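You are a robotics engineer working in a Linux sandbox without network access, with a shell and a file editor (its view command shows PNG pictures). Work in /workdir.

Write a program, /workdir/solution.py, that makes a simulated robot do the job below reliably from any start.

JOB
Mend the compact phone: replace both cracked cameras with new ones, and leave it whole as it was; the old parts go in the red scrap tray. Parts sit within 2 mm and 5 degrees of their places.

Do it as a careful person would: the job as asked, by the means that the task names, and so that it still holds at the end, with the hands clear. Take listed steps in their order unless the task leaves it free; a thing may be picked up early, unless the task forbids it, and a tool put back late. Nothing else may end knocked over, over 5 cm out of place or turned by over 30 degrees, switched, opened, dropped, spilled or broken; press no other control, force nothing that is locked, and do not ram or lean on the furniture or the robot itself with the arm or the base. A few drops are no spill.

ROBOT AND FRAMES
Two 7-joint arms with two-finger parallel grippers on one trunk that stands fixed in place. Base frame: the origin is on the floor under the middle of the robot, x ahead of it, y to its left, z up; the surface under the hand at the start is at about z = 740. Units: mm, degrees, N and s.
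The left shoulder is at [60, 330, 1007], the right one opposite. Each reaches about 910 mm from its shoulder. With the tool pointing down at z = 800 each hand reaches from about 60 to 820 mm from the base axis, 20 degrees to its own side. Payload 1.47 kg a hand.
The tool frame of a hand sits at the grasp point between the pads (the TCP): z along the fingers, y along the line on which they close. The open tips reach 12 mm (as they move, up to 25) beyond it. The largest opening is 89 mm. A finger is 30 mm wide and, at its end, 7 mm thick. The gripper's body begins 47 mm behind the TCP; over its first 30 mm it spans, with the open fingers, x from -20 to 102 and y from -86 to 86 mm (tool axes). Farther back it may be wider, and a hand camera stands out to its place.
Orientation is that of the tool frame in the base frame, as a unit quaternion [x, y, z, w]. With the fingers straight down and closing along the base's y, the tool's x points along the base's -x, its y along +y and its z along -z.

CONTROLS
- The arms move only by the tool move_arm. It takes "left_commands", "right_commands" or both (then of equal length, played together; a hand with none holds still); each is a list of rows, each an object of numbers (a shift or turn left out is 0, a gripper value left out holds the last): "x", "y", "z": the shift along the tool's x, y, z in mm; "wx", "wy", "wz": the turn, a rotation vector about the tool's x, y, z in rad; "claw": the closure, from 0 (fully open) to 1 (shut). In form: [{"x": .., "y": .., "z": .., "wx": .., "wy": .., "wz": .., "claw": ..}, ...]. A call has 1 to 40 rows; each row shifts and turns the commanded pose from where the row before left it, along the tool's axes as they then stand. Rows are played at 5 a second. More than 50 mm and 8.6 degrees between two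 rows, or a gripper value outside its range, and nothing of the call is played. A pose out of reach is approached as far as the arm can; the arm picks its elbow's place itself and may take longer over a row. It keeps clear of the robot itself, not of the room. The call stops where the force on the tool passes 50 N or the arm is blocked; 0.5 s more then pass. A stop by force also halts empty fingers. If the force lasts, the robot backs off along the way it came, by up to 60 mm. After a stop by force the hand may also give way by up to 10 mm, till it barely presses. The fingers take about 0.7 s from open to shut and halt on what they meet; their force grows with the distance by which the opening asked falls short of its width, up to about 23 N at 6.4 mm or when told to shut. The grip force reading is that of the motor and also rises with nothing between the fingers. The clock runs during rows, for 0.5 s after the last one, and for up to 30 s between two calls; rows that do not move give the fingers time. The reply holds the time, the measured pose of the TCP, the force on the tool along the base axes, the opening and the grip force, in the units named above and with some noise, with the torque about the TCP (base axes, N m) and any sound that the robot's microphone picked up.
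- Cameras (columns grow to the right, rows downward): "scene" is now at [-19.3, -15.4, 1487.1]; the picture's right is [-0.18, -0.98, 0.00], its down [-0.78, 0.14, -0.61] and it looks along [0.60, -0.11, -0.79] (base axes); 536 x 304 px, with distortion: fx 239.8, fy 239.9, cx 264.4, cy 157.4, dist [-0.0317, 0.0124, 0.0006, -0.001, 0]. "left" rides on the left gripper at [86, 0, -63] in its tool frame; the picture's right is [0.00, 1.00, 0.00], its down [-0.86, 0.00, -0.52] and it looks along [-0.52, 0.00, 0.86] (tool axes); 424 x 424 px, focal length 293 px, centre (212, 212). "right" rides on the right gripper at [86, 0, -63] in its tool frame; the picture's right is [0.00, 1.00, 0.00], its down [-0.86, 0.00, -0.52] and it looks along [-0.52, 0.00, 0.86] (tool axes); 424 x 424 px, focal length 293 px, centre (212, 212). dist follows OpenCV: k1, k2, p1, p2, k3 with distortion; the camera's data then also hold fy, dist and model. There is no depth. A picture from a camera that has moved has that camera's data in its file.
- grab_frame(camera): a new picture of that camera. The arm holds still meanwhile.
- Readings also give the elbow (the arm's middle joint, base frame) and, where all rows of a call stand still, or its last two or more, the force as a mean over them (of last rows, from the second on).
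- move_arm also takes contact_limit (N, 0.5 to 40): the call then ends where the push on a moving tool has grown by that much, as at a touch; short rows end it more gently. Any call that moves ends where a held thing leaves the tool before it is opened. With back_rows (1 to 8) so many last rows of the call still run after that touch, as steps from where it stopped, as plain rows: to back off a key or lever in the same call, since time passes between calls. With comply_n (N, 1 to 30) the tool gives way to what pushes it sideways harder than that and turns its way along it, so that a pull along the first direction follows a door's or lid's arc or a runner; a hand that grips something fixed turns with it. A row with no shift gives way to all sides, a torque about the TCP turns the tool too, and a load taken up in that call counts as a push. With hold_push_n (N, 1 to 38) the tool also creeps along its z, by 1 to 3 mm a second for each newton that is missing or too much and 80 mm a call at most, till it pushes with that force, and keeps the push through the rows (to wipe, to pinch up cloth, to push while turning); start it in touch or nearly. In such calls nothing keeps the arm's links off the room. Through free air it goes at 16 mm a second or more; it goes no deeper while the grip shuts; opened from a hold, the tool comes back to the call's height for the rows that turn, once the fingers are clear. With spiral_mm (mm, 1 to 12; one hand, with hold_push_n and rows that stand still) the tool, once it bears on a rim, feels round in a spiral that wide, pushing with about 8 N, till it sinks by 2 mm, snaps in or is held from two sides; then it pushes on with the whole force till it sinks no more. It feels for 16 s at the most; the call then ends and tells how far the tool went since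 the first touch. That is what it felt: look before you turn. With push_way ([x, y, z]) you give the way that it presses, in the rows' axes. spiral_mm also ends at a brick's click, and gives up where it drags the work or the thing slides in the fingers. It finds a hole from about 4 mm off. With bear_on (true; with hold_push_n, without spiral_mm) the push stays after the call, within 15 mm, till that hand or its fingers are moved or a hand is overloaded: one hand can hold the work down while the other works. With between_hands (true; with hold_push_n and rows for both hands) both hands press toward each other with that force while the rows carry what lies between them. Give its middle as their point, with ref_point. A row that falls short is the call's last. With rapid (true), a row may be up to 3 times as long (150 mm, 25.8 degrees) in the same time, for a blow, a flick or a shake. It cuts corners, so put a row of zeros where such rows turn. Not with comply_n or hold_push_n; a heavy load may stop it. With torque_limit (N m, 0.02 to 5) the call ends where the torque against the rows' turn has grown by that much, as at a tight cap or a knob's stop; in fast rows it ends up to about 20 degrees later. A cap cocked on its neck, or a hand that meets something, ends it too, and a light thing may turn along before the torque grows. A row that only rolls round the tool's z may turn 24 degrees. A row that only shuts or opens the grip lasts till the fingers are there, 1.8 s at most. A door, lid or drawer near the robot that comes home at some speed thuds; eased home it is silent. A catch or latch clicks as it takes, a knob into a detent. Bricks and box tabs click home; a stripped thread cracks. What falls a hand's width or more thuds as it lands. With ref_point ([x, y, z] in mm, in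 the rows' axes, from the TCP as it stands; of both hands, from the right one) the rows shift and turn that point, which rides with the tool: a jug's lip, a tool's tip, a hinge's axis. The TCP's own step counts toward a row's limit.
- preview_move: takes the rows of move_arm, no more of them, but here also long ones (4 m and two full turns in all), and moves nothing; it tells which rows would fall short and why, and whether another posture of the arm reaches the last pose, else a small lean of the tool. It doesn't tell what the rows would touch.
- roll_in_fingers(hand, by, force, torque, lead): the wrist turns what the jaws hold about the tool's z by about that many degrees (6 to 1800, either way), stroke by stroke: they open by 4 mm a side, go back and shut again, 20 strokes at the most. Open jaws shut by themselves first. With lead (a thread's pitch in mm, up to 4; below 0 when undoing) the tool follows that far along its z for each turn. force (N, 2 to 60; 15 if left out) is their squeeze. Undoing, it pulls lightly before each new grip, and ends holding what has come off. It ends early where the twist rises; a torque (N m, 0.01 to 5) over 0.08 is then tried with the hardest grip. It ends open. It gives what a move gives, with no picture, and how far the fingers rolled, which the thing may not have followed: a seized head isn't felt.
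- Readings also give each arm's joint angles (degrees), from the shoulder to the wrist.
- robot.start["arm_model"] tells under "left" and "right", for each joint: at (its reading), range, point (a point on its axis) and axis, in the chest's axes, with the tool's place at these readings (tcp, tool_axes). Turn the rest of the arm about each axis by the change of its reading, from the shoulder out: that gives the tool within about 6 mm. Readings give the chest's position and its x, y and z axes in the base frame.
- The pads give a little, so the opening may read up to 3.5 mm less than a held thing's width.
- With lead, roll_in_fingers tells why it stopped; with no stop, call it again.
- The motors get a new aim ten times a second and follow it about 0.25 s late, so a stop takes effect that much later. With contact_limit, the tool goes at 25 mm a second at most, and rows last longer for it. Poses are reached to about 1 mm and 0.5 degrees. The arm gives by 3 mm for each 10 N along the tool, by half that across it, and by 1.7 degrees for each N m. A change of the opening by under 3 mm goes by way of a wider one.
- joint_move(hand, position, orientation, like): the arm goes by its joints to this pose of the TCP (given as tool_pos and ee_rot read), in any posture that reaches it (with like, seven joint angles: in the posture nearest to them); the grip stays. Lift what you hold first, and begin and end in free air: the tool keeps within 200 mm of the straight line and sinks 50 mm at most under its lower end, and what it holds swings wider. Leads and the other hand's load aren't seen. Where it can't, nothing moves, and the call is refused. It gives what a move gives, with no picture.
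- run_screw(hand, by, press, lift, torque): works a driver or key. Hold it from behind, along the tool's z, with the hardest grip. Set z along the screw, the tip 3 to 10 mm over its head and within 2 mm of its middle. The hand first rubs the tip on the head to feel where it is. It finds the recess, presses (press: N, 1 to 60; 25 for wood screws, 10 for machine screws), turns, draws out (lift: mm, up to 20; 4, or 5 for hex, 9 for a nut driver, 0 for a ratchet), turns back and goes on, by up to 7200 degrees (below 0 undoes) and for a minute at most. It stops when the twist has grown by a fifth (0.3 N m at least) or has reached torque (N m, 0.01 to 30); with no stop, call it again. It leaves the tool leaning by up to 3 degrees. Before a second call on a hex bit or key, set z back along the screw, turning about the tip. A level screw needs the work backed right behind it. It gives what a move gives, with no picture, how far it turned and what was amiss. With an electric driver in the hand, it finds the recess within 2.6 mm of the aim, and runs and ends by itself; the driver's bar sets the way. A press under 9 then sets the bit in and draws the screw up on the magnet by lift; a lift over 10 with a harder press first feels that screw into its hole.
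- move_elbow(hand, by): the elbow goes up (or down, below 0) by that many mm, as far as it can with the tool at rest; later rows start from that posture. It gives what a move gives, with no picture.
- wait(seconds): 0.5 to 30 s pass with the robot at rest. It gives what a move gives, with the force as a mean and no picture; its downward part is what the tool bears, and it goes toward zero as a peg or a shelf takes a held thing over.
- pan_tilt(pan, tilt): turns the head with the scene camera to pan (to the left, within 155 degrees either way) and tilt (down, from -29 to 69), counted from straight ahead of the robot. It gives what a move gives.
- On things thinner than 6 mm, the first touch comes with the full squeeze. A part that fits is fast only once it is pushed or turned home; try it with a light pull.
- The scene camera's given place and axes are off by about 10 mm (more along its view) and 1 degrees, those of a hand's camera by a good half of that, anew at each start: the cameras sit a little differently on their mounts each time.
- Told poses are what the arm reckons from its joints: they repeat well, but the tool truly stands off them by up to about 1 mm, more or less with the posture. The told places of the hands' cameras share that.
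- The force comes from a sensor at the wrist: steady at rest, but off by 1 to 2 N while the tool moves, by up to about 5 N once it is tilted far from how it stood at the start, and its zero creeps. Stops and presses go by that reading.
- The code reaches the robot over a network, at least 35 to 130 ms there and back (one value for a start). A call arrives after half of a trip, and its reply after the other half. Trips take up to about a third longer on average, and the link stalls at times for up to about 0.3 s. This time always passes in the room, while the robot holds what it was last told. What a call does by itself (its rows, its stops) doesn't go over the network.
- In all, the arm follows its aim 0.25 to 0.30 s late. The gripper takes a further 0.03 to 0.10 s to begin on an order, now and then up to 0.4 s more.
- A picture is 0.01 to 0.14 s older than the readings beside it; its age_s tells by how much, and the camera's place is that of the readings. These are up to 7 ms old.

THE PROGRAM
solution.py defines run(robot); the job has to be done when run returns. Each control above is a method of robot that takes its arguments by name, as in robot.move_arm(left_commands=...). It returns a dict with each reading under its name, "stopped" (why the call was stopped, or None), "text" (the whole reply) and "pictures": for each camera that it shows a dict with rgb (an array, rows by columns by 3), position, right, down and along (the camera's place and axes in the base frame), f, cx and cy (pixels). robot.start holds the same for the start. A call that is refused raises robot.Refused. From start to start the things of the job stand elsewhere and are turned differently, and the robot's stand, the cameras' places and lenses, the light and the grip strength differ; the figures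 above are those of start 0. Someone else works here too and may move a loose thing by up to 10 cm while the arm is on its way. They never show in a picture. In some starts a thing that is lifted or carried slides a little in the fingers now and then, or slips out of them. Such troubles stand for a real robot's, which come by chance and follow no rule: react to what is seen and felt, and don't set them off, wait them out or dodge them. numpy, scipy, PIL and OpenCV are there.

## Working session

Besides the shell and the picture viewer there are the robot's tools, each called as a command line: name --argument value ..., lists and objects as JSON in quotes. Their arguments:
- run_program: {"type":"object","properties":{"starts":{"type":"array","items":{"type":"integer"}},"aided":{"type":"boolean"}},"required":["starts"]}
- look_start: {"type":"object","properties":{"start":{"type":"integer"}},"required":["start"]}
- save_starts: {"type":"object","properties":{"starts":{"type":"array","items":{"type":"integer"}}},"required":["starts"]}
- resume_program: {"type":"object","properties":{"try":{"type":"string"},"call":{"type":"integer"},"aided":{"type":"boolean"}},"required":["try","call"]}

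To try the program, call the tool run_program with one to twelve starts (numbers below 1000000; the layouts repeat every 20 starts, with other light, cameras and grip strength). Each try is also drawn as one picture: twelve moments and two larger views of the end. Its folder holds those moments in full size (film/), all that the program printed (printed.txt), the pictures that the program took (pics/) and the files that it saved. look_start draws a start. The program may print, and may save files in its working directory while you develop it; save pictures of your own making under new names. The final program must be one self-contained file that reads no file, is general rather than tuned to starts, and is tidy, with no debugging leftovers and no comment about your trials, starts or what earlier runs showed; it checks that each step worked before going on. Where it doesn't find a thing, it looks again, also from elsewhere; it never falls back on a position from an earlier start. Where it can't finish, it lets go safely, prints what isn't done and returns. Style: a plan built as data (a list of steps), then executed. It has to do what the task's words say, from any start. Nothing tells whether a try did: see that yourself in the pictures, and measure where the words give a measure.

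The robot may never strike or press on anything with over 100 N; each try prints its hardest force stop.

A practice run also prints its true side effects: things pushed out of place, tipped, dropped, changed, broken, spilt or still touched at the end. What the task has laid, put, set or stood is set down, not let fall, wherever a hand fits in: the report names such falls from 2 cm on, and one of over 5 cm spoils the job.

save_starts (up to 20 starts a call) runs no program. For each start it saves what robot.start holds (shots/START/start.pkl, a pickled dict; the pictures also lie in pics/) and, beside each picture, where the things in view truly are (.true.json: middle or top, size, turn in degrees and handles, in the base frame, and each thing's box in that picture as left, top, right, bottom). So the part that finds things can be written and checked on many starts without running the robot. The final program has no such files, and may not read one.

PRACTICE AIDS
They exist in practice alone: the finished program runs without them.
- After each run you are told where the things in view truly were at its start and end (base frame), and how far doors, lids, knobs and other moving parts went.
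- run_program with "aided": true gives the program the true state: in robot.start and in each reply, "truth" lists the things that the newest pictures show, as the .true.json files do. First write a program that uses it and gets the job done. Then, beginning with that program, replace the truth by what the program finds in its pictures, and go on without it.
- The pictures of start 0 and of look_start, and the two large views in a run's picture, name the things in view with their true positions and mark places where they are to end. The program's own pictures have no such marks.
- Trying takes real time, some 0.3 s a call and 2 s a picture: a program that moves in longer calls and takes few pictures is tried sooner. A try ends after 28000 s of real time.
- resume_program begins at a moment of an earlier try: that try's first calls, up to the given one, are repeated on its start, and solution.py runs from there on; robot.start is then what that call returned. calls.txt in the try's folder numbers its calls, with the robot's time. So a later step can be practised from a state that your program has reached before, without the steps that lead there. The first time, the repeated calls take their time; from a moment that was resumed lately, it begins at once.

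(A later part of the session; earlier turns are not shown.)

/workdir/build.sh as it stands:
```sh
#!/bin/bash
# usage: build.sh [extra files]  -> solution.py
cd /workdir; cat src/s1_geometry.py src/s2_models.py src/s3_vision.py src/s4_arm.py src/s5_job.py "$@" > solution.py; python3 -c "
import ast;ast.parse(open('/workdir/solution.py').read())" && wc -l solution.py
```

```bash
cd /workdir; sed -n '331,$p' src/s5_job.py; cat dev/hook.py; cat dev/sum.sh
```

```text
        return depth

    def grip_for(self, part, arm):
        """The best tool pose for that arm to take the part, with the width and opening; or None."""
        seated = self.seated(part, 2)
        rooms = [part.room] if self.over_phone(part.pose[:3, 3], 0) else [15, part.room]
        choices = [(grip, width, width + room) for grip, width in grips(part, seated) for room in rooms
                   if arm.turns_to(grip) and arm.reaches(grip)]

        def drawbacks(choice):
            grip, _, opening = choice
            return sum(alike(grip, failed) for failed in self.failed_grips), self.obstruction(part, grip, opening) // 1

        return min(choices[:1] if seated else choices, key=drawbacks, default=None)

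    def hover(self, part):
        """Brings the open hand over the part and measures it from there. Gives the grip and its width."""
        arm, seen_from = self.arm, None
        for _ in range(6):
            choice = self.grip_for(part, arm)
            require(choice, f'the {part.name} lies out of reach')
            grip, width, opening = choice
            if seen_from is not None and alike(grip, seen_from):
                arm.travel(grip, opening if abs(opening - arm.gap) > 3 else None)
                return grip, width
            arm.travel(grip, opening)
            arm.settle()
            seen_from = grip
            if not self.recheck(arm.view(), part):
                self.search(part)
                seen_from = None
        raise Setback(f'the {part.name} does not stay in one place')

    def draw_free(self, cover):
        """Slides a cover away from a thing that leaves a finger no room beside it."""
        arm, choice = self.arm, self.grip_for(cover, self.arm)
        if choice and self.obstruction(cover, choice[0], choice[2]) > 2:
            grip, _, opening = choice
            way = min((frame(shift * grip[:3, 1]) for shift in (22, -22)),
                      key=lambda way: self.obstruction(cover, way @ grip, opening))
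            top = raised(grip, cover.button[2] + finger_reach(0) - cover.grip[2])
            arm.travel(top, gap=0, rest=2)
            arm.feel_down(top, 3)
            arm.move(way @ raised(stance_pose(arm.aim), -1), step=4)
            cover.pose = way @ cover.pose
            self.locate(cover)

    def grasp(self, part):
        arm = self.arm
        if not part.model.small and lowest(part.model, part.pose) < self.table + 2 and tilt(part.pose) < 15:
            self.draw_free(part)
        if not self.traceable(part):
            self.watch(part)
        grip, width = self.hover(part)
        self.failed_grips.append(grip)
        if arm.feel_down(grip, 0, step=1) > 2:
            arm.move(raised(stance_pose(arm.aim), 1.5), gap=width + 3, rest=3)
            require(arm.feel_down(grip, 0, step=1) < 8, f'the fingers do not get down to the {part.name}')
        arm.set_gap(0)
        require(3 < arm.gap < 25 if part.model.small else abs(arm.gap - width) < 4,
                f'the fingers missed the {part.name}')
        self.freed += self.seated(part, 2)
        arm.part, arm.held, part.fast = part, inv(arm.tool) @ part.pose, False
        arm.held[1, 3] = (inv(grip) @ part.pose)[1, 3]
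        arm.move(raised(stance_pose(arm.aim), 6), step=1.5)
        arm.rise()
        self.failed_grips.pop()

    def well_held(self, part):
        """Whether the part is held so that it can be set into the phone."""
        error = hand(part.grip) @ self.arm.held
        return norm(rotation_vector(error)) < 12 and norm(error[:3, 3]) < 4 and abs(self.arm.gap - part.width) < 0.9

    def take(self, part, arm):
        """Gets the part into that hand, well held unless it is scrap; if need be by way of the mat."""
        for _ in range(6):
            self.use(arm if self.grip_for(part, arm) else self.left if arm is self.right else self.right)
            self.grasp(part)
            if self.arm is arm and (part in self.cracked or self.well_held(part)):
                return
            self.lay_down([arm, self.arm])
            self.locate(part)
        raise Setback(f'the {part.name} cannot be gripped as it has to be')

    def set_down_pose(self, place):
        """The tool pose that sets the held part square on the place, or tips a fallen new camera toward upright."""
        arm, part = self.arm, self.arm.part
        goal = frame(place) @ inv(arm.held)
        if part.model.small:
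            yaw = heading(level_frame(hand(place) @ arm.held)[:3, 0])
            goal = hand(place, -yaw)
            if part in self.fresh and arm is self.right and tilt(part.pose) > 45 and abs(yaw) < 15:
                goal = hand(place, lean=(60, 0))
            goal[:2, 3] += (place - (goal @ arm.held)[:3, 3])[:2]
        tips = apply(goal, grid((-14.3, 15.85), (0,), (finger_reach(arm.gap) - 0.8,)))
        return raised(goal, self.table - min(lowest(part.model, goal @ arm.held), *tips[:, 2]))

    def lay_down(self, arms):
        """Sets what the hand holds on a bare place of the mat that those arms reach."""
        arm, part, tried = self.arm, self.arm.part, []
        while len(tried) < 3:
            tried.append(self.clearing(part, arms, tried))
            goal = self.set_down_pose(tried[-1])
            arm.travel(goal)
            if arm.feel_down(goal, 4, step=1.2) < 3:
                break
        arm.release(max(arm.gap, part.width) + 12)
        part.pose, part.doubtful = resting(part.model, part.pose, self.table), tilt(part.pose) > 10

    def tray_drop(self, arm):
        """A tool pose that sets a camera on a free place in the tray, if the arm reaches one."""
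        places = apply(self.tray.pose, grid(span(30, 10), span(24, 12), [TRAY_FLOOR]))
        places = [place for place in places if all(norm(other.pose[:2, 3] - place[:2]) > 34
                                                   for other in self.cracked if self.in_tray(other))]
        place = min(places, key=lambda place: norm(place - arm.shoulder))
        for angle in range(0, 33, 4):
            goal = arm.leaning(place, arm.bearing(place) - 90 if angle else 0, angle)
            goal[:3, 3] += [0, 0, 15 * np.sin(np.radians(angle))] - 30 * goal[:3, 2]
            if arm.reaches(goal, 5):
                return goal
        return None

    def measure_held(self, part):
        """Measures the part in the fingers, and the phone under it, in one picture."""
        arm = self.arm
        view = arm.view()
        if part is not self.back and self.undisturbed:
            score, pose = rate([view], LANDMARK, self.seat(self.battery), [0.5, 0.5, 0.1, 0.02, 0.02, 0.1])
            if score > LIKELY:
                self.phone.pose = pose @ inv(frame(self.battery.seat))
        expected = view.tool @ arm.held
        score, pose = rate([view], part.model, expected, [0.5, 2, 0.1, 0.1, 0.1, 1] if part.model.small else FREE)
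        require(score > LIKELY and (not part.model.small or norm((pose - expected)[:3, 3]) < 1.7),
                f'the {part.name} has moved in the fingers')
        arm.held = inv(view.tool) @ pose

    def insert(self, part):
        """Lowers the held part into its seat and lets go of it there."""
        arm = self.arm
        if part.model.small:
            arm.held[:3, :3] = inv(hand(part.grip))[:3, :3]
        arm.travel(self.seat(part) @ inv(arm.held))
        arm.settle()
        for _ in range(4):
            arm.move(raised(self.seat(part) @ inv(arm.held), 7), step=4, rest=2)
            self.measure_held(part)
            require(not part.model.small or self.well_held(part), f'the {part.name} has to be gripped anew')
            goal = self.seat(part) @ inv(arm.held)
            arm.move(raised(goal, 7))
            arm.feel_down(goal, 1.5)
            if arm.tool[2, 3] < max(goal[2, 3] + 2.2, self.table + 30.4 + finger_reach(arm.gap)):
                arm.release(part.width + part.room)
                part.pose = resting(part.model, part.pose, self.seat(part)[2, 3] + 0.5)
                return
        raise Setback(f'the {part.name} does not go into its seat')

    def press(self, part):
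        """Presses the part home with shut fingers, little by little, till its catch is heard."""
        arm = self.arm
        goal = self.seat(part) @ hand(np.add(part.button, [0, 0, finger_reach(0)]))
        arm.travel(goal, gap=0, rest=2)
        require(not arm.move(raised(goal, 3), step=3, touch=3), f'the {part.name} stands too high')
        unloaded = arm.push
        for height in np.arange(2.4, -8, -0.6):
            if arm.move(raised(goal, height), touch=8) or self.snapped() or arm.push > unloaded + 8:
                break
        arm.move(raised(goal, 6), step=2, rest=2)

    def seated(self, part, within):
        return misplacement(part.model, part.pose, self.seat(part)) < within

    # ------------------------------------------------------------ the steps

    def survey(self):
        self.use(self.right)
        for thing in (self.phone, self.board, self.tray):
            rated = best_first([item for arm in self.arms for item in self.sightings(
                arm.first_view, thing, np.array([620, 0]), 380)])
            thing.pose = rated[0][1] if rated and rated[0][0] > 0.5 else None
        self.search(self.phone)
        middle = apply(self.phone.pose, [0, -10, 33])
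        views = [self.right.look(middle, yaw, 160, gap) for yaw, gap in ((50, FULLY_OPEN), (0, 40))]
        self.right.mount, self.phone.pose, share = calibrate(views, self.right.mount, self.phone.pose)
        require(share > 0.6, 'the phone could not be measured')
        self.table = self.right.table = self.left.table = self.phone.pose[2, 3]
        for part in (self.back, self.antenna, self.battery, *self.cracked):
            part.pose = self.seat(part)
        while self.back.grip[1] > -40 and not self.right.reaches(self.back.pose @ hand(self.back.grip), 8):
            self.back.grip, self.back.button = (np.add(at, [0, -5, 0]) for at in (self.back.grip, self.back.button))
        self.overview = self.right.look(self.phone.pose[:3, 3] + [-110, -20, 0], 0, 380)
        for thing in (self.board, self.tray):
            if thing.pose is not None:
                thing.pose, thing.doubtful = resting(thing.model, thing.pose, self.table), True

    def take_off(self, cover):
        self.use(self.right)
        self.locate(cover)
        if not self.clear_of_phone(cover):
            self.grasp(cover)
            self.lay_down([self.right])
            self.locate(cover)
            require(self.clear_of_phone(cover), f'the {cover.name} is still on the phone')

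    def scrap(self, part):
        self.locate(self.tray)
        self.locate(part)
        if not self.in_tray(part):
            arm = next((arm for arm in self.arms if self.tray_drop(arm) is not None), None)
            require(arm, 'the tray is out of reach')
            self.take(part, arm)
            goal = self.tray_drop(arm)
            arm.travel(goal, rest=2)
            require(self.recheck(arm.view(), self.tray), 'the tray has been moved')
            arm.feel_down(goal, 10, step=1.2)
            arm.release(max(arm.gap, part.width) + 9)
            part.pose = resting(part.model, part.pose, self.table + TRAY_FLOOR)
            self.locate(part)
            require(self.in_tray(part), f'the {part.name} is not in the tray')

    def fit_in(self, part):
        if part.fast:
            return
        self.use(self.right)
        self.locate(part)
        if self.seated(part, 1.5):
            self.press(part)
        if not self.snapped():
            self.take(part, self.right)
            self.insert(part)
        if not self.snapped():
            self.locate(part)
            require(self.seated(part, 1.5), f'the {part.name} lies askew')
            self.press(part)
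        self.locate(part)
        require(self.snapped() and self.seated(part, 1.5), f'the {part.name} has not snapped in')
        part.fast = True

    def free_hand(self):
        """Sets down whatever the hand holds, and lifts the hand clear."""
        arm = self.arm
        if arm.part:
            with suppress(Setback):
                self.lay_down([arm])
        if arm.part:
            arm.feel_down(self.set_down_pose(np.r_[arm.aim[:2], self.table]), 4)
            arm.release(arm.gap + 6)
        elif arm.lift_needed(arm.tool) > 3:
            arm.set_gap(min(arm.gap + 4, FULLY_OPEN))
        arm.rise()

    def stand_back(self):
        self.arm.travel(self.arm.home, FULLY_OPEN)


def execute(job, plan, reopening, troubles):
    """Works through the plan and gives the steps that are left. A step that fails is tried
    again; if a knock loosens parts, the work starts anew at the step that opens the phone."""
    at, setbacks = 0, [0] * len(plan)
    while at < len(plan) and setbacks[at] < ATTEMPTS:
        words, action, *arguments = plan[at]
        try:
            job.free_hand()
            action(*arguments)
            at += 1
        except troubles as trouble:
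            print(f'{words}: {trouble}')
            setbacks[at] += getattr(trouble, 'weight', 1)
            job.doubt()
        if job.jolted() and at >= reopening:
            print(f'{words}: other parts were heard to come loose')
            at = reopening
            setbacks[at] += 1
    return plan[at:]


def run(robot):
    job, troubles = Job(robot), (Setback, robot.Refused)
    survey = [('find the phone', job.survey),
              ('find the first new camera', job.locate, job.fresh[0]),
              ('find the second new camera', job.locate, job.fresh[1])]
    repair = [('take off the back cover', job.take_off, job.back),
              ('take off the antenna cover', job.take_off, job.antenna),
              ('scrap the first cracked camera', job.scrap, job.cracked[0]),
              ('scrap the second cracked camera', job.scrap, job.cracked[1]),
              ('see that the battery is fast', job.fit_in, job.battery),
              ('fit the first new camera', job.fit_in, job.fresh[0]),
              ('fit the second new camera', job.fit_in, job.fresh[1]),
              ('fit the antenna cover', job.fit_in, job.antenna),
              ('fit the back cover', job.fit_in, job.back),
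              ('see that the first cracked camera is in the tray', job.scrap, job.cracked[0]),
              ('see that the second cracked camera is in the tray', job.scrap, job.cracked[1])]
    undone = execute(job, survey + repair, len(survey), troubles)
    undone += execute(job, [('stand back', job.stand_back)], 1, troubles)
    print('Not done: ' + '; '.join(step[0] for step in undone) if undone else 'The phone is mended.')


# ================= development only
import pickle, time, traceback, builtins
np.set_printoptions(suppress=True, precision=1, linewidth=220)
LOG=[]; TXT=[]; JOB=[None]; DEPTH=[0]; TRUTH={}
def note(*a):
    j=JOB[0]; t=max(x.reading['clock'] for x in j.arms) if j else 0
    TXT.append('%5.0f '%t+' '*DEPTH[0]+' '.join(str(x) for x in a))
SEEN=set()
def print(*a):
    note('PRINT',*a)
    if a not in SEEN: builtins.print(*a)
    SEEN.add(a)
def show(x):
    if isinstance(x,Thing): return x.name
    if isinstance(x,Arm): return x.side
    if isinstance(x,np.ndarray) and x.shape==(4,4): return 'T(%.1f %.1f %.1f y%.1f t%.1f)'%(*x[:3,3],heading(x[:3,0]),tilt(x))
    if isinstance(x,(float,np.floating)): return '%.2f'%x
    if isinstance(x,View): return 'v%d'%getattr(x,'n',-1)
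    if isinstance(x,(list,tuple)): return '['+' '.join(show(y) for y in x[:4])+']'
    if isinstance(x,Model): return [k for k,v in globals().items() if v is x][0]
    return str(x)
def traced(cls,name,after=None,before=True):
    f=getattr(cls,name)
    def g(self,*a,**k):
        if before: note(name,*[show(x) for x in a]); DEPTH[0]+=1
        try: r=f(self,*a,**k)
        finally:
            if before: DEPTH[0]-=1
        if after: note(name,'->',after(self,r,*a))
        return r
    setattr(cls,name,g)
ATTEMPTS=10
traced(Arm,'unfold',lambda s,r:s.joints,False)
for n in ('survey','take_off','scrap','fit_in','search','draw_free','grasp','lay_down','insert','press'): traced(Job,n)
LAST=[0]
_rate=rate; RATES=[]
def rate(*a):
    r=_rate(*a); RATES.append(r[0]); return r
def best(): 
    b=max(RATES) if RATES else -1; RATES.clear(); return '%.2f'%b
def rel(self,t):
    s=show(t.pose) if t.pose is not None else 'None'
    if isinstance(t,Part) and t.pose is not None and misplacement(t.model,t.pose,self.seat(t))<8:
        d=inv(self.seat(t))@t.pose; s+=' seat %s y%.1f mis %.2f'%(d[:3,3],heading(d[:3,0]),misplacement(t.model,t.pose,self.seat(t)))
    return s
traced(Job,'recheck',lambda s,r,v,t:'%s %s %s %s %s'%(t.name,show(v),r,best(),rel(s,t)),False)
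traced(Job,'inspect',lambda s,r,t,g,y:(best(),'%s at %s: %s'%(t.name,g[:3,3],show(r)))[1],False)
traced(Job,'confirm',lambda s,r,t,*a:'%s %s %s %s'%(t.name,r,best(),rel(s,t)),False)
traced(Job,'sightings',lambda s,r,v,t,*a:(best(),'%s %s %s'%(t.name,show(v),show(r[:2])))[1],False)
traced(Job,'measure_held',lambda s,r,p:'%s %s held %s rot %s phone %s'%(np.round(RATES,2).tolist(),best(),(hand(p.grip)@s.arm.held)[:3,3].round(2).tolist(),rotation_vector(hand(p.grip)@s.arm.held),show(s.phone.pose)),False)
traced(Arm,'feel_down',lambda s,r,g,*a:'%.2f xy %s F %s gap %.1f'%(r,(s.tool-g)[:2,3],s.reading[s.side+'_wrist_force'],s.gap),False)
traced(Arm,'set_gap',lambda s,r,*g:'%.1f F %s'%(s.gap,s.reading[s.side+'_wrist_force']),False)
_call=Arm.call
def call(self,control,**k):
    g=self.gap; r=_call(self,control,**k)
    for l in r['text'].split('\n'):
        if l.startswith('heard') or 'out of reach' in l: note('~',l.replace('approached as far as the arm can:','')[:90],'F',self.reading[self.side+'_wrist_force'],'z %.1f'%self.tool[2,3])
    if r.get('stopped') and 'contact_limit' not in k: note('~ STOP',r['stopped'][:140])
    if self.part and abs(g-self.gap)>.35: note('~ gap %.1f -> %.1f at'%(g,self.gap),self.tool[:3,3])
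    self.last=r
    return r
Arm.call=call
_view=Arm.view
CPU_LIMIT=230
def view(self):
    if time.process_time()>CPU_LIMIT or len(LOG)>190: raise RuntimeError('dev limit')
    v=_view(self); v.n=len(LOG); r=self.last
    tr=[o for o in r.get('truth',[]) if any(w in o['name'] for w in ('camera','cover','tray','spares','battery'))]
    LOG.append(dict(tag='v%d'%v.n,cam=self.side,pic=r['pictures'][self.side],p=self.tool[:3,3],gap=self.gap,joints=self.joints,bearing=self.bearing(self.aim),truth=tr,mount=self.mount,t=self.reading['clock'],
        things={t.name+str(i):t.pose for i,t in enumerate([JOB[0].phone,JOB[0].tray,JOB[0].board]+JOB[0].parts)}))
    for o in tr:
        key=(tuple(o['centre']),o['yaw'],o['tilt'])
        old=TRUTH.setdefault(o['name'],[])
        if key not in old: old.append(key); note('   *',o['name'],*key)
    return v
Arm.view=view
_init=Job.__init__
def init(self,robot): _init(self,robot); JOB[0]=self
Job.__init__=init
_run=run
def run(robot):
    t=time.time()
    try: _run(robot)
    except Exception: print(traceback.format_exc()[-(40 if 'dev limit' in traceback.format_exc()[-30:] else 600):])
    finally:
        builtins.print('cpu %.0f'%time.process_time(),'clock',TXT[-1][:6],'pics',len(LOG))
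        pickle.dump(LOG,open('log.pkl','wb')); open('trace.txt','w').write('\n'.join(TXT)+'\n')
#!/bin/bash
# notable lines of a batch
for d in /workdir/runs/$1_*; do echo "== $(basename $d)"; grep -E 'PRINT|~ gap|STOP|False|thud|reach|pop, |snap, ' $d/trace.txt | cut -c1-${2:-150} | head -${3:-14}; done
```

```bash
cd /workdir; cp -r src bak/src3; ./build.sh dev/hook.py
```

```text
1374 solution.py
```

run_program --starts '[200,201,202,203,204,205,206,207,208,209,210,211]' --aided true

```text
start 200: the program ran to its end; ended at 333 s after 260 calls; force stops 0; side effects: none; picture: runs/034_start200/film.png
truly, at the start (base frame, mm): fresh camera middle [528.0, -294.0, 755.0], turned -99.0 degrees; fresh camera middle [577.0, -302.0, 755.0], turned -99.0 degrees; back cover middle [580.0, -50.0, 771.0], turned -90.0 degrees; cracked camera middle [567.0, -97.0, 771.0], turned -90.0 degrees; cracked camera middle [593.0, -97.0, 771.0], turned -90.0 degrees; mend scrap top [630.0, 185.0, 744.0], turned -90.0 degrees; spares board middle [552.0, -303.0, 745.0], turned -99.0 degrees; red scrap tray middle [630.0, 185.0, 750.0], turned -90.0 degrees
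truly, at the end (base frame, mm): back cover middle [580.0, -50.0, 771.0], turned -90.0 degrees; cracked camera middle [604.0, 200.0, 748.0], turned -135.0 degrees; mend scrap top [630.0, 185.0, 744.0], turned -90.0 degrees; front cover middle [488.0, 460.0, 749.0], turned -90.0 degrees; screen window middle [570.0, 428.0, 752.0], turned -90.0 degrees; number keypad middle [570.0, 496.0, 754.0], turned -90.0 degrees; fascia parts board middle [560.0, 460.0, 745.0], turned -90.0 degrees; spares board middle [552.0, -303.0, 745.0], turned -99.0 degrees; back shell middle [475.0, 665.0, 745.0], turned -90.0 degrees; call keypad middle [645.0, 418.0, 754.0], turned -90.0 degrees; small screen middle [645.0, 488.0, 753.0], turned -90.0 degrees
The phone is mended.
cpu 19 clock   333  pics 61

start 201: the program ran to its end; ended at 306 s after 238 calls; force stops 0; side effects: none; picture: runs/034_start201/film.png
truly, at the start (base frame, mm): fresh camera middle [618.0, -360.0, 755.0], turned -57.0 degrees; fresh camera middle [660.0, -333.0, 755.0], turned -57.0 degrees; back cover middle [630.0, -100.0, 771.0], turned -90.0 degrees; mend scrap top [680.0, 135.0, 744.0], turned -90.0 degrees; red scrap tray middle [680.0, 135.0, 750.0], turned -90.0 degrees; spares board middle [641.0, -350.0, 745.0], turned -57.0 degrees; front cover middle [538.0, 410.0, 749.0], turned -90.0 degrees; screen window middle [620.0, 378.0, 752.0], turned -90.0 degrees
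truly, at the end (base frame, mm): back cover middle [630.0, -100.0, 771.0], turned -90.0 degrees; mend scrap top [680.0, 135.0, 744.0], turned -90.0 degrees; front cover middle [538.0, 410.0, 749.0], turned -90.0 degrees; back shell middle [525.0, 615.0, 745.0], turned -90.0 degrees; number keypad middle [620.0, 446.0, 754.0], turned -90.0 degrees; screen window middle [620.0, 378.0, 752.0], turned -90.0 degrees; fascia parts board middle [610.0, 410.0, 745.0], turned -90.0 degrees; spares board middle [641.0, -350.0, 745.0], turned -57.0 degrees
The phone is mended.
cpu 20 clock   306  pics 59

start 202: the program ran to its end; ended at 333 s after 262 calls; force stops 0; side effects: none; picture: runs/034_start202/film.png
truly, at the start (base frame, mm): fresh camera middle [522.0, -247.0, 755.0], turned -80.0 degrees; fresh camera middle [572.0, -238.0, 755.0], turned -80.0 degrees; back cover middle [680.0, -50.0, 771.0], turned -90.0 degrees; mend scrap top [730.0, 185.0, 744.0], turned -90.0 degrees; spares board middle [548.0, -247.0, 745.0], turned -80.0 degrees; red scrap tray middle [730.0, 185.0, 750.0], turned -90.0 degrees
truly, at the end (base frame, mm): back cover middle [680.0, -50.0, 771.0], turned -90.0 degrees; mend scrap top [729.0, 187.0, 744.0], turned -91.0 degrees; front cover middle [588.0, 460.0, 749.0], turned -90.0 degrees; spares board middle [548.0, -247.0, 745.0], turned -80.0 degrees
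The phone is mended.
cpu 21 clock   333  pics 61

start 203: the program ran to its end; ended at 345 s after 266 calls; force stops 0; side effects: none; picture: runs/034_start203/film.png
truly, at the start (base frame, mm): fresh camera middle [527.0, -85.0, 755.0], turned -84.0 degrees; fresh camera middle [577.0, -80.0, 755.0], turned -84.0 degrees; back cover middle [680.0, 50.0, 771.0], turned -90.0 degrees; mend scrap top [730.0, 285.0, 744.0], turned -90.0 degrees; spares board middle [553.0, -87.0, 745.0], turned -84.0 degrees
truly, at the end (base frame, mm): antenna cover middle [680.0, 9.0, 770.0], turned -90.0 degrees; back cover middle [680.0, 50.0, 771.0], turned -90.0 degrees; cracked camera middle [700.0, 316.0, 748.0], turned -90.0 degrees; cracked camera middle [701.0, 279.0, 748.0], turned -90.0 degrees; mend scrap top [730.0, 285.0, 744.0], turned -90.0 degrees; front cover middle [588.0, 560.0, 749.0], turned -90.0 degrees
The phone is mended.
cpu 20 clock   345  pics 61

start 204: the program ran to its end; ended at 340 s after 265 calls; force stops 0; side effects: none; picture: runs/034_start204/film.png
truly, at the start (base frame, mm): fresh camera middle [599.0, -277.0, 755.0], turned -124.0 degrees; fresh camera middle [640.0, -305.0, 755.0], turned -124.0 degrees; back cover middle [630.0, -50.0, 771.0], turned -90.0 degrees; cracked camera middle [617.0, -97.0, 771.0], turned -90.0 degrees; mend scrap top [680.0, 185.0, 744.0], turned -90.0 degrees; spares board middle [617.0, -295.0, 745.0], turned -124.0 degrees; red scrap tray middle [680.0, 185.0, 750.0], turned -90.0 degrees; front cover middle [538.0, 460.0, 749.0], turned -90.0 degrees; screen window middle [620.0, 428.0, 752.0], turned -90.0 degrees; fascia parts board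 middle [610.0, 460.0, 745.0], turned -90.0 degrees
truly, at the end (base frame, mm): back cover middle [630.0, -50.0, 771.0], turned -90.0 degrees; mend scrap top [680.0, 185.0, 744.0], turned -90.0 degrees; front cover middle [538.0, 460.0, 749.0], turned -90.0 degrees; screen window middle [620.0, 428.0, 752.0], turned -90.0 degrees; number keypad middle [620.0, 496.0, 754.0], turned -90.0 degrees; fascia parts board middle [610.0, 460.0, 745.0], turned -90.0 degrees; back shell middle [525.0, 665.0, 745.0], turned -90.0 degrees; spares board middle [617.0, -295.0, 745.0], turned -124.0 degrees
The phone is mended.
cpu 20 clock   340  pics 61

start 205: the program ran to its end; ended at 329 s after 264 calls; force stops 0; side effects: none; picture: runs/034_start205/film.png
truly, at the start (base frame, mm): fresh camera middle [528.0, -224.0, 755.0], turned -100.0 degrees; fresh camera middle [577.0, -233.0, 755.0], turned -100.0 degrees; back cover middle [680.0, -50.0, 771.0], turned -90.0 degrees; cracked camera middle [667.0, -97.0, 771.0], turned -90.0 degrees; mend scrap top [730.0, 185.0, 744.0], turned -90.0 degrees; spares board middle [552.0, -233.0, 745.0], turned -100.0 degrees
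truly, at the end (base frame, mm): back cover middle [680.0, -50.0, 771.0], turned -90.0 degrees; mend scrap top [730.0, 185.0, 744.0], turned -90.0 degrees; front cover middle [588.0, 460.0, 749.0], turned -90.0 degrees; spares board middle [552.0, -233.0, 745.0], turned -100.0 degrees
The phone is mended.
cpu 20 clock   329  pics 61

start 206: the program ran to its end; ended at 322 s after 263 calls; force stops 0; side effects: none; picture: runs/034_start206/film.png
truly, at the start (base frame, mm): fresh camera middle [519.0, -143.0, 755.0], turned -80.0 degrees; fresh camera middle [568.0, -135.0, 755.0], turned -80.0 degrees; back cover middle [680.0, -50.0, 771.0], turned -90.0 degrees; cracked camera middle [667.0, -97.0, 771.0], turned -90.0 degrees; cracked camera middle [693.0, -97.0, 771.0], turned -90.0 degrees; mend scrap top [730.0, 185.0, 744.0], turned -90.0 degrees; spares board middle [544.0, -144.0, 745.0], turned -80.0 degrees; red scrap tray middle [730.0, 185.0, 750.0], turned -90.0 degrees
truly, at the end (base frame, mm): fresh camera middle [667.0, -97.0, 771.0], turned -90.0 degrees; fresh camera middle [693.0, -97.0, 771.0], turned -90.0 degrees; back cover middle [680.0, -50.0, 771.0], turned -90.0 degrees; mend scrap top [730.0, 185.0, 744.0], turned -90.0 degrees; front cover middle [588.0, 460.0, 749.0], turned -90.0 degrees
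The phone is mended.
cpu 20 clock   322  pics 61

start 207: the program ran to its end; ended at 625 s after 387 calls; force stops 0; side effects: none; picture: runs/034_start207/film.png
truly, at the start (base frame, mm): fresh camera middle [633.0, -324.0, 755.0], turned -111.0 degrees; fresh camera middle [679.0, -343.0, 755.0], turned -111.0 degrees; back cover middle [680.0, -150.0, 771.0], turned -90.0 degrees; mend scrap top [730.0, 85.0, 744.0], turned -90.0 degrees; red scrap tray middle [730.0, 85.0, 750.0], turned -90.0 degrees; front cover middle [588.0, 360.0, 749.0], turned -90.0 degrees; screen window middle [670.0, 328.0, 752.0], turned -90.0 degrees
truly, at the end (base frame, mm): back cover middle [680.0, -150.0, 771.0], turned -90.0 degrees; mend scrap top [730.0, 85.0, 744.0], turned -90.0 degrees; front cover middle [588.0, 360.0, 749.0], turned -90.0 degrees; back shell middle [575.0, 565.0, 745.0], turned -90.0 degrees
The phone is mended.
cpu 149 clock   624  pics 130

start 208: the program ran to its end; ended at 337 s after 260 calls; force stops 0; side effects: none; picture: runs/034_start208/film.png
truly, at the start (base frame, mm): fresh camera middle [656.0, -227.0, 755.0], turned -119.0 degrees; fresh camera middle [699.0, -251.0, 755.0], turned -119.0 degrees; back cover middle [680.0, -50.0, 771.0], turned -90.0 degrees; mend scrap top [730.0, 185.0, 744.0], turned -90.0 degrees; red scrap tray middle [730.0, 185.0, 750.0], turned -90.0 degrees; front cover middle [588.0, 460.0, 749.0], turned -90.0 degrees; spares board middle [675.0, -243.0, 745.0], turned -119.0 degrees; screen window middle [670.0, 428.0, 752.0], turned -90.0 degrees
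truly, at the end (base frame, mm): back cover middle [680.0, -50.0, 771.0], turned -90.0 degrees; mend scrap top [728.0, 187.0, 744.0], turned -91.0 degrees; front cover middle [588.0, 460.0, 749.0], turned -90.0 degrees
The phone is mended.
cpu 21 clock   336  pics 61

start 209: the program ran to its end; ended at 338 s after 261 calls; force stops 0; side effects: none; picture: runs/034_start209/film.png
truly, at the start (base frame, mm): fresh camera middle [518.0, -273.0, 755.0], turned -59.0 degrees; fresh camera middle [561.0, -248.0, 755.0], turned -59.0 degrees; back cover middle [680.0, -50.0, 771.0], turned -90.0 degrees; mend scrap top [730.0, 185.0, 744.0], turned -90.0 degrees; spares board middle [541.0, -265.0, 745.0], turned -59.0 degrees; red scrap tray middle [730.0, 185.0, 750.0], turned -90.0 degrees
truly, at the end (base frame, mm): back cover middle [680.0, -50.0, 771.0], turned -90.0 degrees; mend scrap top [727.0, 188.0, 744.0], turned -91.0 degrees; front cover middle [588.0, 460.0, 749.0], turned -90.0 degrees; spares board middle [541.0, -265.0, 745.0], turned -59.0 degrees
The phone is mended.
cpu 20 clock   338  pics 61

start 210: the program ran to its end; ended at 370 s after 285 calls; force stops 0; side effects: none; picture: runs/034_start210/film.png
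truly, at the start (base frame, mm): fresh camera middle [574.0, -154.0, 755.0], turned -67.0 degrees; fresh camera middle [620.0, -134.0, 755.0], turned -67.0 degrees; back cover middle [680.0, 0.0, 771.0], turned -90.0 degrees; mend scrap top [730.0, 235.0, 744.0], turned -90.0 degrees; spares board middle [599.0, -148.0, 745.0], turned -67.0 degrees
truly, at the end (base frame, mm): antenna cover middle [680.0, -41.0, 770.0], turned -90.0 degrees; back cover middle [680.0, 0.0, 771.0], turned -90.0 degrees; cracked camera middle [703.0, 216.0, 748.0], turned -140.0 degrees; cracked camera middle [701.0, 264.0, 748.0], turned -91.0 degrees; mend scrap top [730.0, 235.0, 744.0], turned -90.0 degrees; front cover middle [588.0, 510.0, 749.0], turned -90.0 degrees
The phone is mended.
cpu 20 clock   370  pics 64

start 211: the program ran to its end; ended at 317 s after 238 calls; force stops 0; side effects: none; picture: runs/034_start211/film.png
truly, at the start (base frame, mm): fresh camera middle [544.0, -304.0, 755.0], turned -74.0 degrees; fresh camera middle [593.0, -290.0, 755.0], turned -74.0 degrees; back cover middle [630.0, -50.0, 771.0], turned -90.0 degrees; mend scrap top [680.0, 185.0, 744.0], turned -90.0 degrees; red scrap tray middle [680.0, 185.0, 750.0], turned -90.0 degrees; spares board middle [570.0, -302.0, 745.0], turned -74.0 degrees
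truly, at the end (base frame, mm): back cover middle [630.0, -50.0, 771.0], turned -90.0 degrees; mend scrap top [680.0, 185.0, 744.0], turned -90.0 degrees; front cover middle [538.0, 460.0, 749.0], turned -90.0 degrees; spares board middle [570.0, -302.0, 745.0], turned -74.0 degrees; screen window middle [620.0, 428.0, 752.0], turned -90.0 degrees; number keypad middle [620.0, 496.0, 754.0], turned -90.0 degrees; fascia parts board middle [610.0, 460.0, 745.0], turned -90.0 degrees; back shell middle [525.0, 665.0, 745.0], turned -90.0 degrees
The phone is mended.
cpu 19 clock   317  pics 59
```

```bash
cd /workdir; dev/sum.sh 034 170 14; cat runs/034_start207/trace.txt | cut -c1-170 | sed -n 1,200p | grep -v '^ *[0-9]* *\* ' | head -150
```

```text
== 034_start200
  223   ~ gap 13.2 -> 12.8 at [ 567.4 -103.6  805.6]
  333 PRINT The phone is mended.
== 034_start201
  306 PRINT The phone is mended.
== 034_start202
  333 PRINT The phone is mended.
== 034_start203
  345 PRINT The phone is mended.
== 034_start204
  340 PRINT The phone is mended.
== 034_start205
  183   ~ gap 13.3 -> 12.9 at [ 693.1 -102.9  807. ]
  329 PRINT The phone is mended.
== 034_start206
  179   ~ gap 13.2 -> 12.8 at [ 693.1 -102.4  806.7]
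  322 PRINT The phone is mended.
== 034_start207
   46  confirm -> new camera False -1.00 None
   53  confirm -> new camera False -1.00 None
   59  confirm -> new camera False -1.00 None
   76  confirm -> new camera False -1.00 None
   83  confirm -> new camera False -1.00 None
   89  confirm -> new camera False -1.00 None
  103  confirm -> new camera False -1.00 None
  109  confirm -> new camera False -1.00 None
  116  confirm -> new camera False -1.00 None
  132  confirm -> new camera False -1.00 None
  138  confirm -> new camera False -1.00 None
  145  confirm -> new camera False -1.00 None
  167  confirm -> new camera False -1.00 None
  175  confirm -> new camera False -1.00 None
== 034_start208
  336 PRINT The phone is mended.
== 034_start209
  235   ~ gap 13.3 -> 12.9 at [ 667.4 -102.   793.9]
  338 PRINT The phone is mended.
== 034_start210
  370 PRINT The phone is mended.
== 034_start211
  317 PRINT The phone is mended.
    0 survey
   10  unfold -> [6.9, -2.1, -3.2, 117.3, 0.0, 64.7, -86.2]
   10  sightings -> phone v-1 [[0.02 T(462.4 -377.0 740.5 y-167.0 t0.0)] [0.02 T(462.4 -376.8 740.6 y13.2 t0.0)]]
   10  sightings -> phone v-1 [[0.58 T(679.8 -150.8 740.3 y0.1 t0.0)] [0.58 T(679.9 -150.9 740.1 y0.0 t0.0)]]
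   10  sightings -> spares board v-1 []
   10  sightings -> spares board v-1 [[0.74 T(926.1 -21.4 743.7 y90.9 t0.0)] [0.74 T(926.1 -21.4 743.7 y-89.1 t0.0)]]
   10  sightings -> scrap tray v-1 []
   10  sightings -> scrap tray v-1 [[0.83 T(733.8 84.1 739.4 y179.7 t0.0)] [0.83 T(733.8 84.1 739.4 y-0.3 t0.0)]]
   10  search phone
   17   sightings -> phone v0 [[0.94 T(679.3 -150.6 739.0 y-0.3 t0.1)] [0.51 T(679.3 -149.6 739.6 y179.7 t0.0)]]
   22   sightings -> phone v1 [[0.95 T(679.8 -150.7 739.5 y-0.3 t0.0)] [0.47 T(679.8 -150.6 739.5 y179.7 t0.0)]]
   22   inspect -> phone at [ 679.3 -150.6  739. ]: [0.91 T(679.8 -150.8 739.4 y-0.3 t0.0)]
   22   confirm -> phone True -1.00 T(679.8 -150.8 739.4 y-0.3 t0.0)
   29 search new camera
   32  sightings -> new camera v6 [[0.60 T(980.8 -140.4 750.2 y116.6 t90.0)] [0.59 T(937.7 -107.7 751.3 y-169.2 t118.0)]]
   46  sightings -> new camera v7 [[0.44 T(988.1 -129.5 749.9 y-126.8 t90.0)] [0.44 T(990.8 -134.0 750.8 y89.6 t118.0)]]
   46  inspect -> new camera at [ 980.8 -140.4  750.2]: [0 T(989.1 -129.4 746.1 y-123.1 t90.0)]
   46  confirm -> new camera False -1.00 None
   53  sightings -> new camera v9 [[0.50 T(948.4 -95.8 751.8 y84.9 t180.0)] [0.50 T(950.8 -85.9 749.8 y28.3 t118.0)]]
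   53  inspect -> new camera at [ 937.7 -107.7  751.3]: [0.36 T(945.4 -83.5 758.1 y22.9 t118.0)]
   53  confirm -> new camera False -1.00 None
   59  sightings -> new camera v11 [[0.47 T(992.4 -140.1 751.0 y146.6 t118.0)] [0.47 T(990.6 -138.9 751.3 y142.0 t118.0)]]
   59  inspect -> new camera at [ 971.9 -127.4  750.1]: [0.30 T(992.1 -137.9 747.4 y124.2 t118.0)]
   59  confirm -> new camera False -1.00 None
   63  sightings -> new camera v13 [[0.64 T(968.6 -134.7 750.3 y-121.0 t90.0)] [0.63 T(981.8 -143.3 750.1 y-9.6 t90.0)]]
   76  sightings -> new camera v14 [[0.46 T(989.2 -133.8 749.7 y-121.1 t90.0)] [0.46 T(989.2 -133.6 749.7 y-95.1 t90.0)]]
   76  inspect -> new camera at [ 968.6 -134.7  750.3]: [0.33 T(986.2 -137.6 747.5 y137.7 t118.0)]
   76  confirm -> new camera False -1.00 None
   83  sightings -> new camera v16 [[0.46 T(986.4 -130.7 751.0 y151.8 t118.0)] [0.42 T(987.3 -125.5 750.1 y-128.5 t90.0)]]
   83  inspect -> new camera at [ 981.8 -143.3  750.1]: [0 T(981.8 -130.3 758.1 y159.4 t118.0)]
   83  confirm -> new camera False -1.00 None
   89  sightings -> new camera v18 [[0.57 T(926.5 16.3 749.8 y59.9 t90.0)] [0.54 T(926.5 15.0 750.7 y95.2 t90.0)]]
   89  inspect -> new camera at [922.    9.6 750.1]: [0.33 T(923.4 16.4 755.9 y75.4 t180.0)]
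   89  confirm -> new camera False -1.00 None
   92  sightings -> new camera v20 [[0.69 T(996.3 -45.2 752.9 y-110.3 t180.0)] [0.66 T(1001.0 -37.2 752.4 y72.6 t180.0)]]
  103  sightings -> new camera v21 [[0.62 T(976.1 -28.3 751.5 y73.6 t180.0)] [0.60 T(974.8 -28.9 752.4 y82.7 t180.0)]]
  103  inspect -> new camera at [996.3 -45.2 752.9]: [0.35 T(981.7 -29.5 747.9 y66.6 t180.0)]
  103  confirm -> new camera False -1.00 None
  109  sightings -> new camera v23 [[0.68 T(975.3 34.4 750.2 y119.5 t90.0)] [0.67 T(988.2 35.0 749.8 y-141.0 t90.0)]]
  109  inspect -> new camera at [982.   24.4 750.6]: [0.49 T(976.7 34.6 749.4 y119.9 t90.0)]
  109  confirm -> new camera False -1.00 None
  116  sightings -> new camera v25 [[0.44 T(997.5 -99.4 751.8 y62.6 t180.0)] [0.42 T(996.3 -100.4 752.1 y68.7 t180.0)]]
  116  inspect -> new camera at [ 976.  -107.4  750.1]: [0.32 T(993.1 -114.1 751.0 y59.4 t180.0)]
  116  confirm -> new camera False -1.00 None
  122  sightings -> new camera v27 [[0.66 T(933.2 94.5 749.2 y133.6 t90.0)] [0.56 T(936.0 -42.0 751.6 y175.4 t118.0)]]
  132  sightings -> new camera v28 [[0.33 T(927.1 75.1 752.0 y0.2 t118.0)] [0.30 T(910.9 71.5 751.3 y-24.5 t180.0)]]
  132  inspect -> new camera at [933.2  94.5 749.2]: [0.26 T(923.7 70.9 755.4 y2.9 t118.0)]
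  132  confirm -> new camera False -1.00 None
  138  sightings -> new camera v30 [[0.58 T(942.2 -45.9 752.8 y171.8 t118.0)] [0.55 T(947.3 -32.0 744.3 y-42.4 t0.0)]]
  138  inspect -> new camera at [936.  -42.  751.6]: [0.41 T(928.6 -43.9 747.9 y176.5 t180.0)]
  138  confirm -> new camera False -1.00 None
  145  sightings -> new camera v32 [[0.56 T(974.7 -38.2 750.7 y-19.4 t90.0)] [0.53 T(976.7 -36.4 749.9 y103.5 t90.0)]]
  145  inspect -> new camera at [962.7 -31.2 750.7]: [0.46 T(978.7 -36.0 749.4 y-25.6 t90.0)]
  145  confirm -> new camera False -1.00 None
  150  sightings -> new camera v34 [[0.60 T(691.5 -260.3 749.9 y-38.0 t90.0)] [0.58 T(695.0 -231.4 774.5 y-91.0 t118.0)]]
  167  sightings -> new camera v35 [[0.49 T(675.9 -246.3 747.8 y-150.6 t90.0)] [0.48 T(684.8 -246.0 750.0 y-0.5 t118.0)]]
  167  inspect -> new camera at [ 691.5 -260.3  749.9]: [0.50 T(685.0 -245.0 751.1 y0.7 t118.0)]
  167  confirm -> new camera False -1.00 None
  175  sightings -> new camera v37 [[0.50 T(685.3 -235.6 749.9 y-1.2 t118.0)] [0.46 T(684.4 -247.1 750.9 y0.3 t118.0)]]
  175  inspect -> new camera at [ 695.  -231.4  774.5]: [0.48 T(684.1 -247.7 751.1 y-0.6 t113.6)]
  175  confirm -> new camera False -1.00 None
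  182  sightings -> new camera v39 [[0.55 T(682.6 -247.5 749.5 y-11.2 t90.0)] [0.52 T(678.4 -246.2 749.0 y141.3 t90.0)]]
  182  inspect -> new camera at [ 671.5 -245.4  750.6]: [0.55 T(682.9 -246.5 751.6 y5.6 t94.1)]
  182  confirm -> new camera False -1.00 None
  186  sightings -> new camera v41 [[0.84 T(677.3 -351.5 745.3 y-21.9 t0.0)] [0.84 T(677.2 -351.5 745.3 y-22.4 t0.0)]]
  192  sightings -> new camera v42 [[0.78 T(677.3 -348.8 749.3 y-21.3 t0.0)] [0.77 T(677.3 -348.8 749.3 y-21.5 t0.0)]]
  192  inspect -> new camera at [ 677.3 -351.5  745.3]: [0.79 T(677.3 -347.7 750.7 y-21.8 t0.0)]
  192  confirm -> new camera True -1.00 T(677.3 -347.7 750.7 y-21.8 t0.0)
  192 search new camera
  196  sightings -> new camera v44 [[0.63 T(987.9 -145.3 751.0 y-66.6 t90.0)] [0.61 T(978.9 -133.4 750.0 y-161.6 t90.0)]]
  208  sightings -> new camera v45 [[0.43 T(1000.8 -126.2 751.1 y91.2 t118.0)] [0.39 T(990.0 -123.6 751.4 y135.2 t118.0)]]
  208  inspect -> new camera at [ 987.9 -145.3  751. ]: [0 T(1004.6 -126.6 747.4 y-162.7 t118.0)]
  208  confirm -> new camera False -1.00 None
  215  sightings -> new camera v47 [[0.58 T(939.5 17.9 749.6 y-102.8 t90.0)] [0.55 T(933.7 22.5 752.1 y14.9 t180.0)]]
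  215  inspect -> new camera at [948.5  26.1 752.4]: [0.51 T(936.1 19.0 754.0 y-121.7 t87.3)]
  215  confirm -> new camera False -1.00 None
  221  sightings -> new camera v49 [[0.47 T(934.6 -120.2 751.5 y77.6 t180.0)] [0.45 T(934.5 -121.9 751.7 y85.4 t180.0)]]
  221  inspect -> new camera at [ 951.8 -125.1  749.7]: [0.32 T(931.9 -118.8 755.9 y77.4 t180.0)]
  221  confirm -> new camera False -1.00 None
  225  sightings -> new camera v51 [[0.60 T(968.0 -134.7 750.1 y-118.5 t90.0)] [0.57 T(948.4 -125.1 749.3 y75.6 t90.0)]]
  238  sightings -> new camera v52 [[0.46 T(985.1 -138.3 751.8 y142.9 t118.0)] [0.46 T(986.6 -134.3 750.1 y155.0 t90.0)]]
  238  inspect -> new camera at [ 968.  -134.7  750.1]: [0 T(990.8 -138.6 747.4 y83.9 t118.0)]
  238  confirm -> new camera False -1.00 None
  244  sightings -> new camera v54 [[0.49 T(931.5 -146.3 750.7 y82.8 t180.0)] [0.48 T(932.1 -142.9 750.9 y77.5 t180.0)]]
  244  inspect -> new camera at [ 948.4 -125.1  749.3]: [0.34 T(933.4 -147.7 747.9 y82.0 t180.0)]
  244  confirm -> new camera False -1.00 None
  250  sightings -> new camera v56 [[0.56 T(925.5 15.9 749.9 y71.3 t90.0)] [0.52 T(924.2 15.0 752.1 y80.4 t180.0)]]
  250  inspect -> new camera at [922.   10.4 749.8]: [0.34 T(921.5 17.4 758.6 y72.9 t180.0)]
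  250  confirm -> new camera False -1.00 None
  253  sightings -> new camera v58 [[0.66 T(1004.6 -34.6 752.0 y58.7 t180.0)] [0.66 T(1001.6 -39.3 752.2 y78.0 t180.0)]]
  265  sightings -> new camera v59 [[0.66 T(983.4 -14.3 752.5 y72.4 t180.0)] [0.64 T(986.5 -13.0 751.1 y-110.1 t180.0)]]
  265  inspect -> new camera at [1004.6  -34.6  752. ]: [0.38 T(977.2 -15.2 755.8 y71.8 t180.0)]
  265  confirm -> new camera False -1.00 None
  270  sightings -> new camera v61 [[0.46 T(979.0 -114.5 748.5 y46.9 t90.0)] [0.44 T(979.6 -127.8 752.4 y60.1 t180.0)]]
  270  inspect -> new camera at [ 963.3 -106.1  751.2]: [0.33 T(986.6 -130.7 747.8 y64.3 t180.0)]
  270  confirm -> new camera False -1.00 None
  276  sightings -> new camera v63 [[0.45 T(984.0 -129.3 751.8 y63.1 t180.0)] [0.44 T(993.2 -106.3 752.0 y62.2 t180.0)]]
  276  inspect -> new camera at [ 977.9 -109.3  750.6]: [0.34 T(979.8 -107.7 758.5 y70.7 t180.0)]
  276  confirm -> new camera False -1.00 None
  283  sightings -> new camera v65 [[0.66 T(933.3 95.7 748.8 y-141.4 t90.0)] [0.59 T(935.6 -41.4 751.7 y174.1 t118.0)]]
  296  sightings -> new camera v66 [[0.34 T(929.6 72.4 752.4 y-25.5 t180.0)] [0.28 T(910.3 79.4 752.1 y-15.3 t180.0)]]
  296  inspect -> new camera at [933.3  95.7 748.8]: [0.24 T(922.5 66.5 758.6 y-25.5 t180.0)]
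  296  confirm -> new camera False -1.00 None
  302  sightings -> new camera v68 [[0.55 T(947.5 -32.6 744.3 y-47.3 t0.0)] [0.55 T(947.5 -32.4 744.3 y-36.9 t0.0)]]
  302  inspect -> new camera at [935.6 -41.4 751.7]: [0.38 T(926.3 -52.0 756.9 y153.7 t90.0)]
  302  confirm -> new camera False -1.00 None
  309  sightings -> new camera v70 [[0.58 T(973.9 -38.7 750.0 y103.4 t90.0)] [0.56 T(974.7 -39.7 750.7 y7.7 t90.0)]]
  309  inspect -> new camera at [962.6 -30.9 750.1]: [0.48 T(974.6 -38.1 749.5 y98.4 t90.0)]
  309  confirm -> new camera False -1.00 None
  315  sightings -> new camera v72 [[0.58 T(691.3 -261.4 749.9 y-5.1 t90.0)] [0.57 T(694.5 -231.7 774.3 y-91.0 t118.0)]]
  332  sightings -> new camera v73 [[0.51 T(684.8 -245.4 750.9 y-0.5 t118.0)] [0.49 T(677.6 -280.1 775.3 y85.2 t118.0)]]
  332  inspect -> new camera at [ 691.3 -261.4  749.9]: [0.49 T(684.8 -242.9 755.2 y-2.3 t118.0)]
  332  confirm -> new camera False -1.00 None
  339  sightings -> new camera v75 [[0.50 T(677.4 -243.5 750.7 y-18.9 t90.0)] [0.48 T(684.5 -245.9 750.4 y-0.8 t118.0)]]
  339  inspect -> new camera at [ 694.5 -231.7  774.3]: [0.45 T(677.1 -244.9 749.4 y-17.1 t90.0)]
  339  confirm -> new camera False -1.00 None
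  346  sightings -> new camera v77 [[0.52 T(682.8 -247.6 748.3 y-51.1 t90.0)] [0.50 T(678.5 -246.0 748.8 y-5.7 t90.0)]]
  346  inspect -> new camera at [ 671.4 -245.5  750.9]: [0.50 T(682.8 -246.9 749.9 y-61.8 t90.0)]
  346  confirm -> new camera False -1.00 None
  350  sightings -> new camera v79 [[0.82 T(629.7 -333.8 743.5 y-21.5 t0.0)] [0.82 T(629.7 -333.8 743.3 y-22.0 t0.0)]]
  356  sightings -> new camera v80 [[0.77 T(630.5 -330.3 749.5 y-21.6 t0.0)] [0.76 T(630.5 -330.3 749.5 y-21.4 t0.0)]]
  356  inspect -> new camera at [ 629.7 -333.8  743.5]: [0.80 T(630.5 -329.3 751.1 y-21.8 t0.0)]
  356  confirm -> new camera True -1.00 T(630.5 -329.3 751.1 y-21.8 t0.0)
  356 take_off back cover
  359  recheck -> back cover v82 True 0.96 T(679.9 -150.5 765.7 y-0.2 t0.0) seat [ 0.   0.  -0.1] y-0.0 mis 0.08
  359  grasp back cover
  364   recheck -> back cover v84 True 0.86 T(680.1 -150.7 765.8 y-0.1 t0.1) seat [ 0.3 -0.2  0.1] y-0.0 mis 0.36
  368   feel_down -> -0.38 xy [0.1 0. ] F [-0.3, 0.5, 0.1] gap 71.8
  370   set_gap -> 59.9 F [-0.2, 0.4, 0.0]
  371   ~ heard: pop F [-0.1, 0.5, -0.1] z 793.9
  372  lay_down [right]
  378   feel_down -> 1.47 xy [-0.  -0.1] F [-0.3, 0.3, 0.1] gap 59.9
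  380   set_gap -> 72.5 F [-0.1, 0.3, -0.2]
  382  recheck -> back cover v85 True 0.96 T(575.9 -150.6 739.7 y-0.2 t0.0)
  382 take_off antenna cover
  384  recheck -> antenna cover v86 True 0.95 T(679.9 -191.4 766.9 y-0.2 t0.0) seat [0.1 0.1 0.1] y-0.1 mis 0.21
  384  grasp antenna cover
  389   recheck -> antenna cover v88 True 0.92 T(679.8 -191.7 767.0 y-0.0 t0.0) seat [ 0.1 -0.2  0.2] y0.1 mis 0.29
  393   feel_down -> -0.28 xy [-0.  0.] F [-0.1, 0.5, 0.0] gap 54.0
  395   set_gap -> 45.9 F [0.2, 0.4, -0.1]
  396   ~ heard: pop F [0.0, 0.4, -0.4] z 797.1
  397  lay_down [right]
  404   feel_down -> 0.17 xy [ 0. -0.] F [-0.2, 0.3, 0.3] gap 45.9
  405   set_gap -> 57.7 F [-0.1, 0.3, -0.1]
  407  recheck -> antenna cover v89 True 0.94 T(555.6 -256.2 739.7 y0.0 t0.0)
  407 scrap cracked camera
  413  sightings -> scrap tray v90 [[0.86 T(729.9 84.1 738.9 y179.8 t0.1)] [0.86 T(729.9 84.1 738.9 y-0.2 t0.1)]]
  413  inspect -> scrap tray at [733.8  84.1 739.7]: [0.84 T(729.9 84.4 738.9 y179.9 t0.1)]
  413  confirm -> scrap tray True -1.00 T(729.9 84.4 738.9 y179.9 t0.1)
  416  recheck -> cracked camera v92 True 0.76 T(666.8 -203.4 765.4 y0.1 t0.0) seat [ 0.1 -0.2 -0. ] y0.3 mis 0.23
```

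```bash
cd /workdir; cat dev/vv.py; ls runs/034_start207/pics | head -12; ls runs/034_start207
```

```text
# usage: vv.py run cols size v1[:x,y,r] ...   shows logged views with the things' believed poses (from the next view) drawn in
from tv import *
import os
L=load(sys.argv[1]); cols=int(sys.argv[2]); size=int(sys.argv[3]); ims=[]; labs=[]
MOD={'phone':None,'scrap':TRAY,'spares':BOARD,'battery':BATTERY,'back':BACK_COVER,'antenna':ANTENNA_COVER,'cracked':CRACKED_CAMERA,'new':FRESH_CAMERA}
for a in sys.argv[4:]:
    n,*r=a.split(':'); n=int(n); e=L[n]; v=V(e,e['mount']); nxt=L[min(n+1,len(L)-1)]
    items=[(MOD[k.split()[0].rstrip('0123456789')],T) for k,T in nxt['things'].items() if T is not None and MOD[k.split()[0].rstrip('0123456789')]] if os.environ.get('O') else []
    c,rad=np.array([212,212.]),212
    if r:
        x=[float(t) for t in r[0].split(',')]
        if len(x)==1: c,rad=v.pixels(apply(inv(v.mount),[0,0,26])),x[0]
        else: c,rad=v.pixels(apply(inv(v.camera),x[:3])),x[3]
    ims.append(overlay(v,items,c,rad,size)); labs.append('v%d'%n)
sheet(ims,'/tmp/s.png',cols,labs)
000_left.json
000_left.png
000_right.json
000_right.png
000_scene.json
000_scene.png
006_right.json
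006_right.png
008_right.json
008_right.png
010_right.json
010_right.png
calls.txt
film
film.png
log.pkl
pics
printed.txt
solution.py
trace.txt
```

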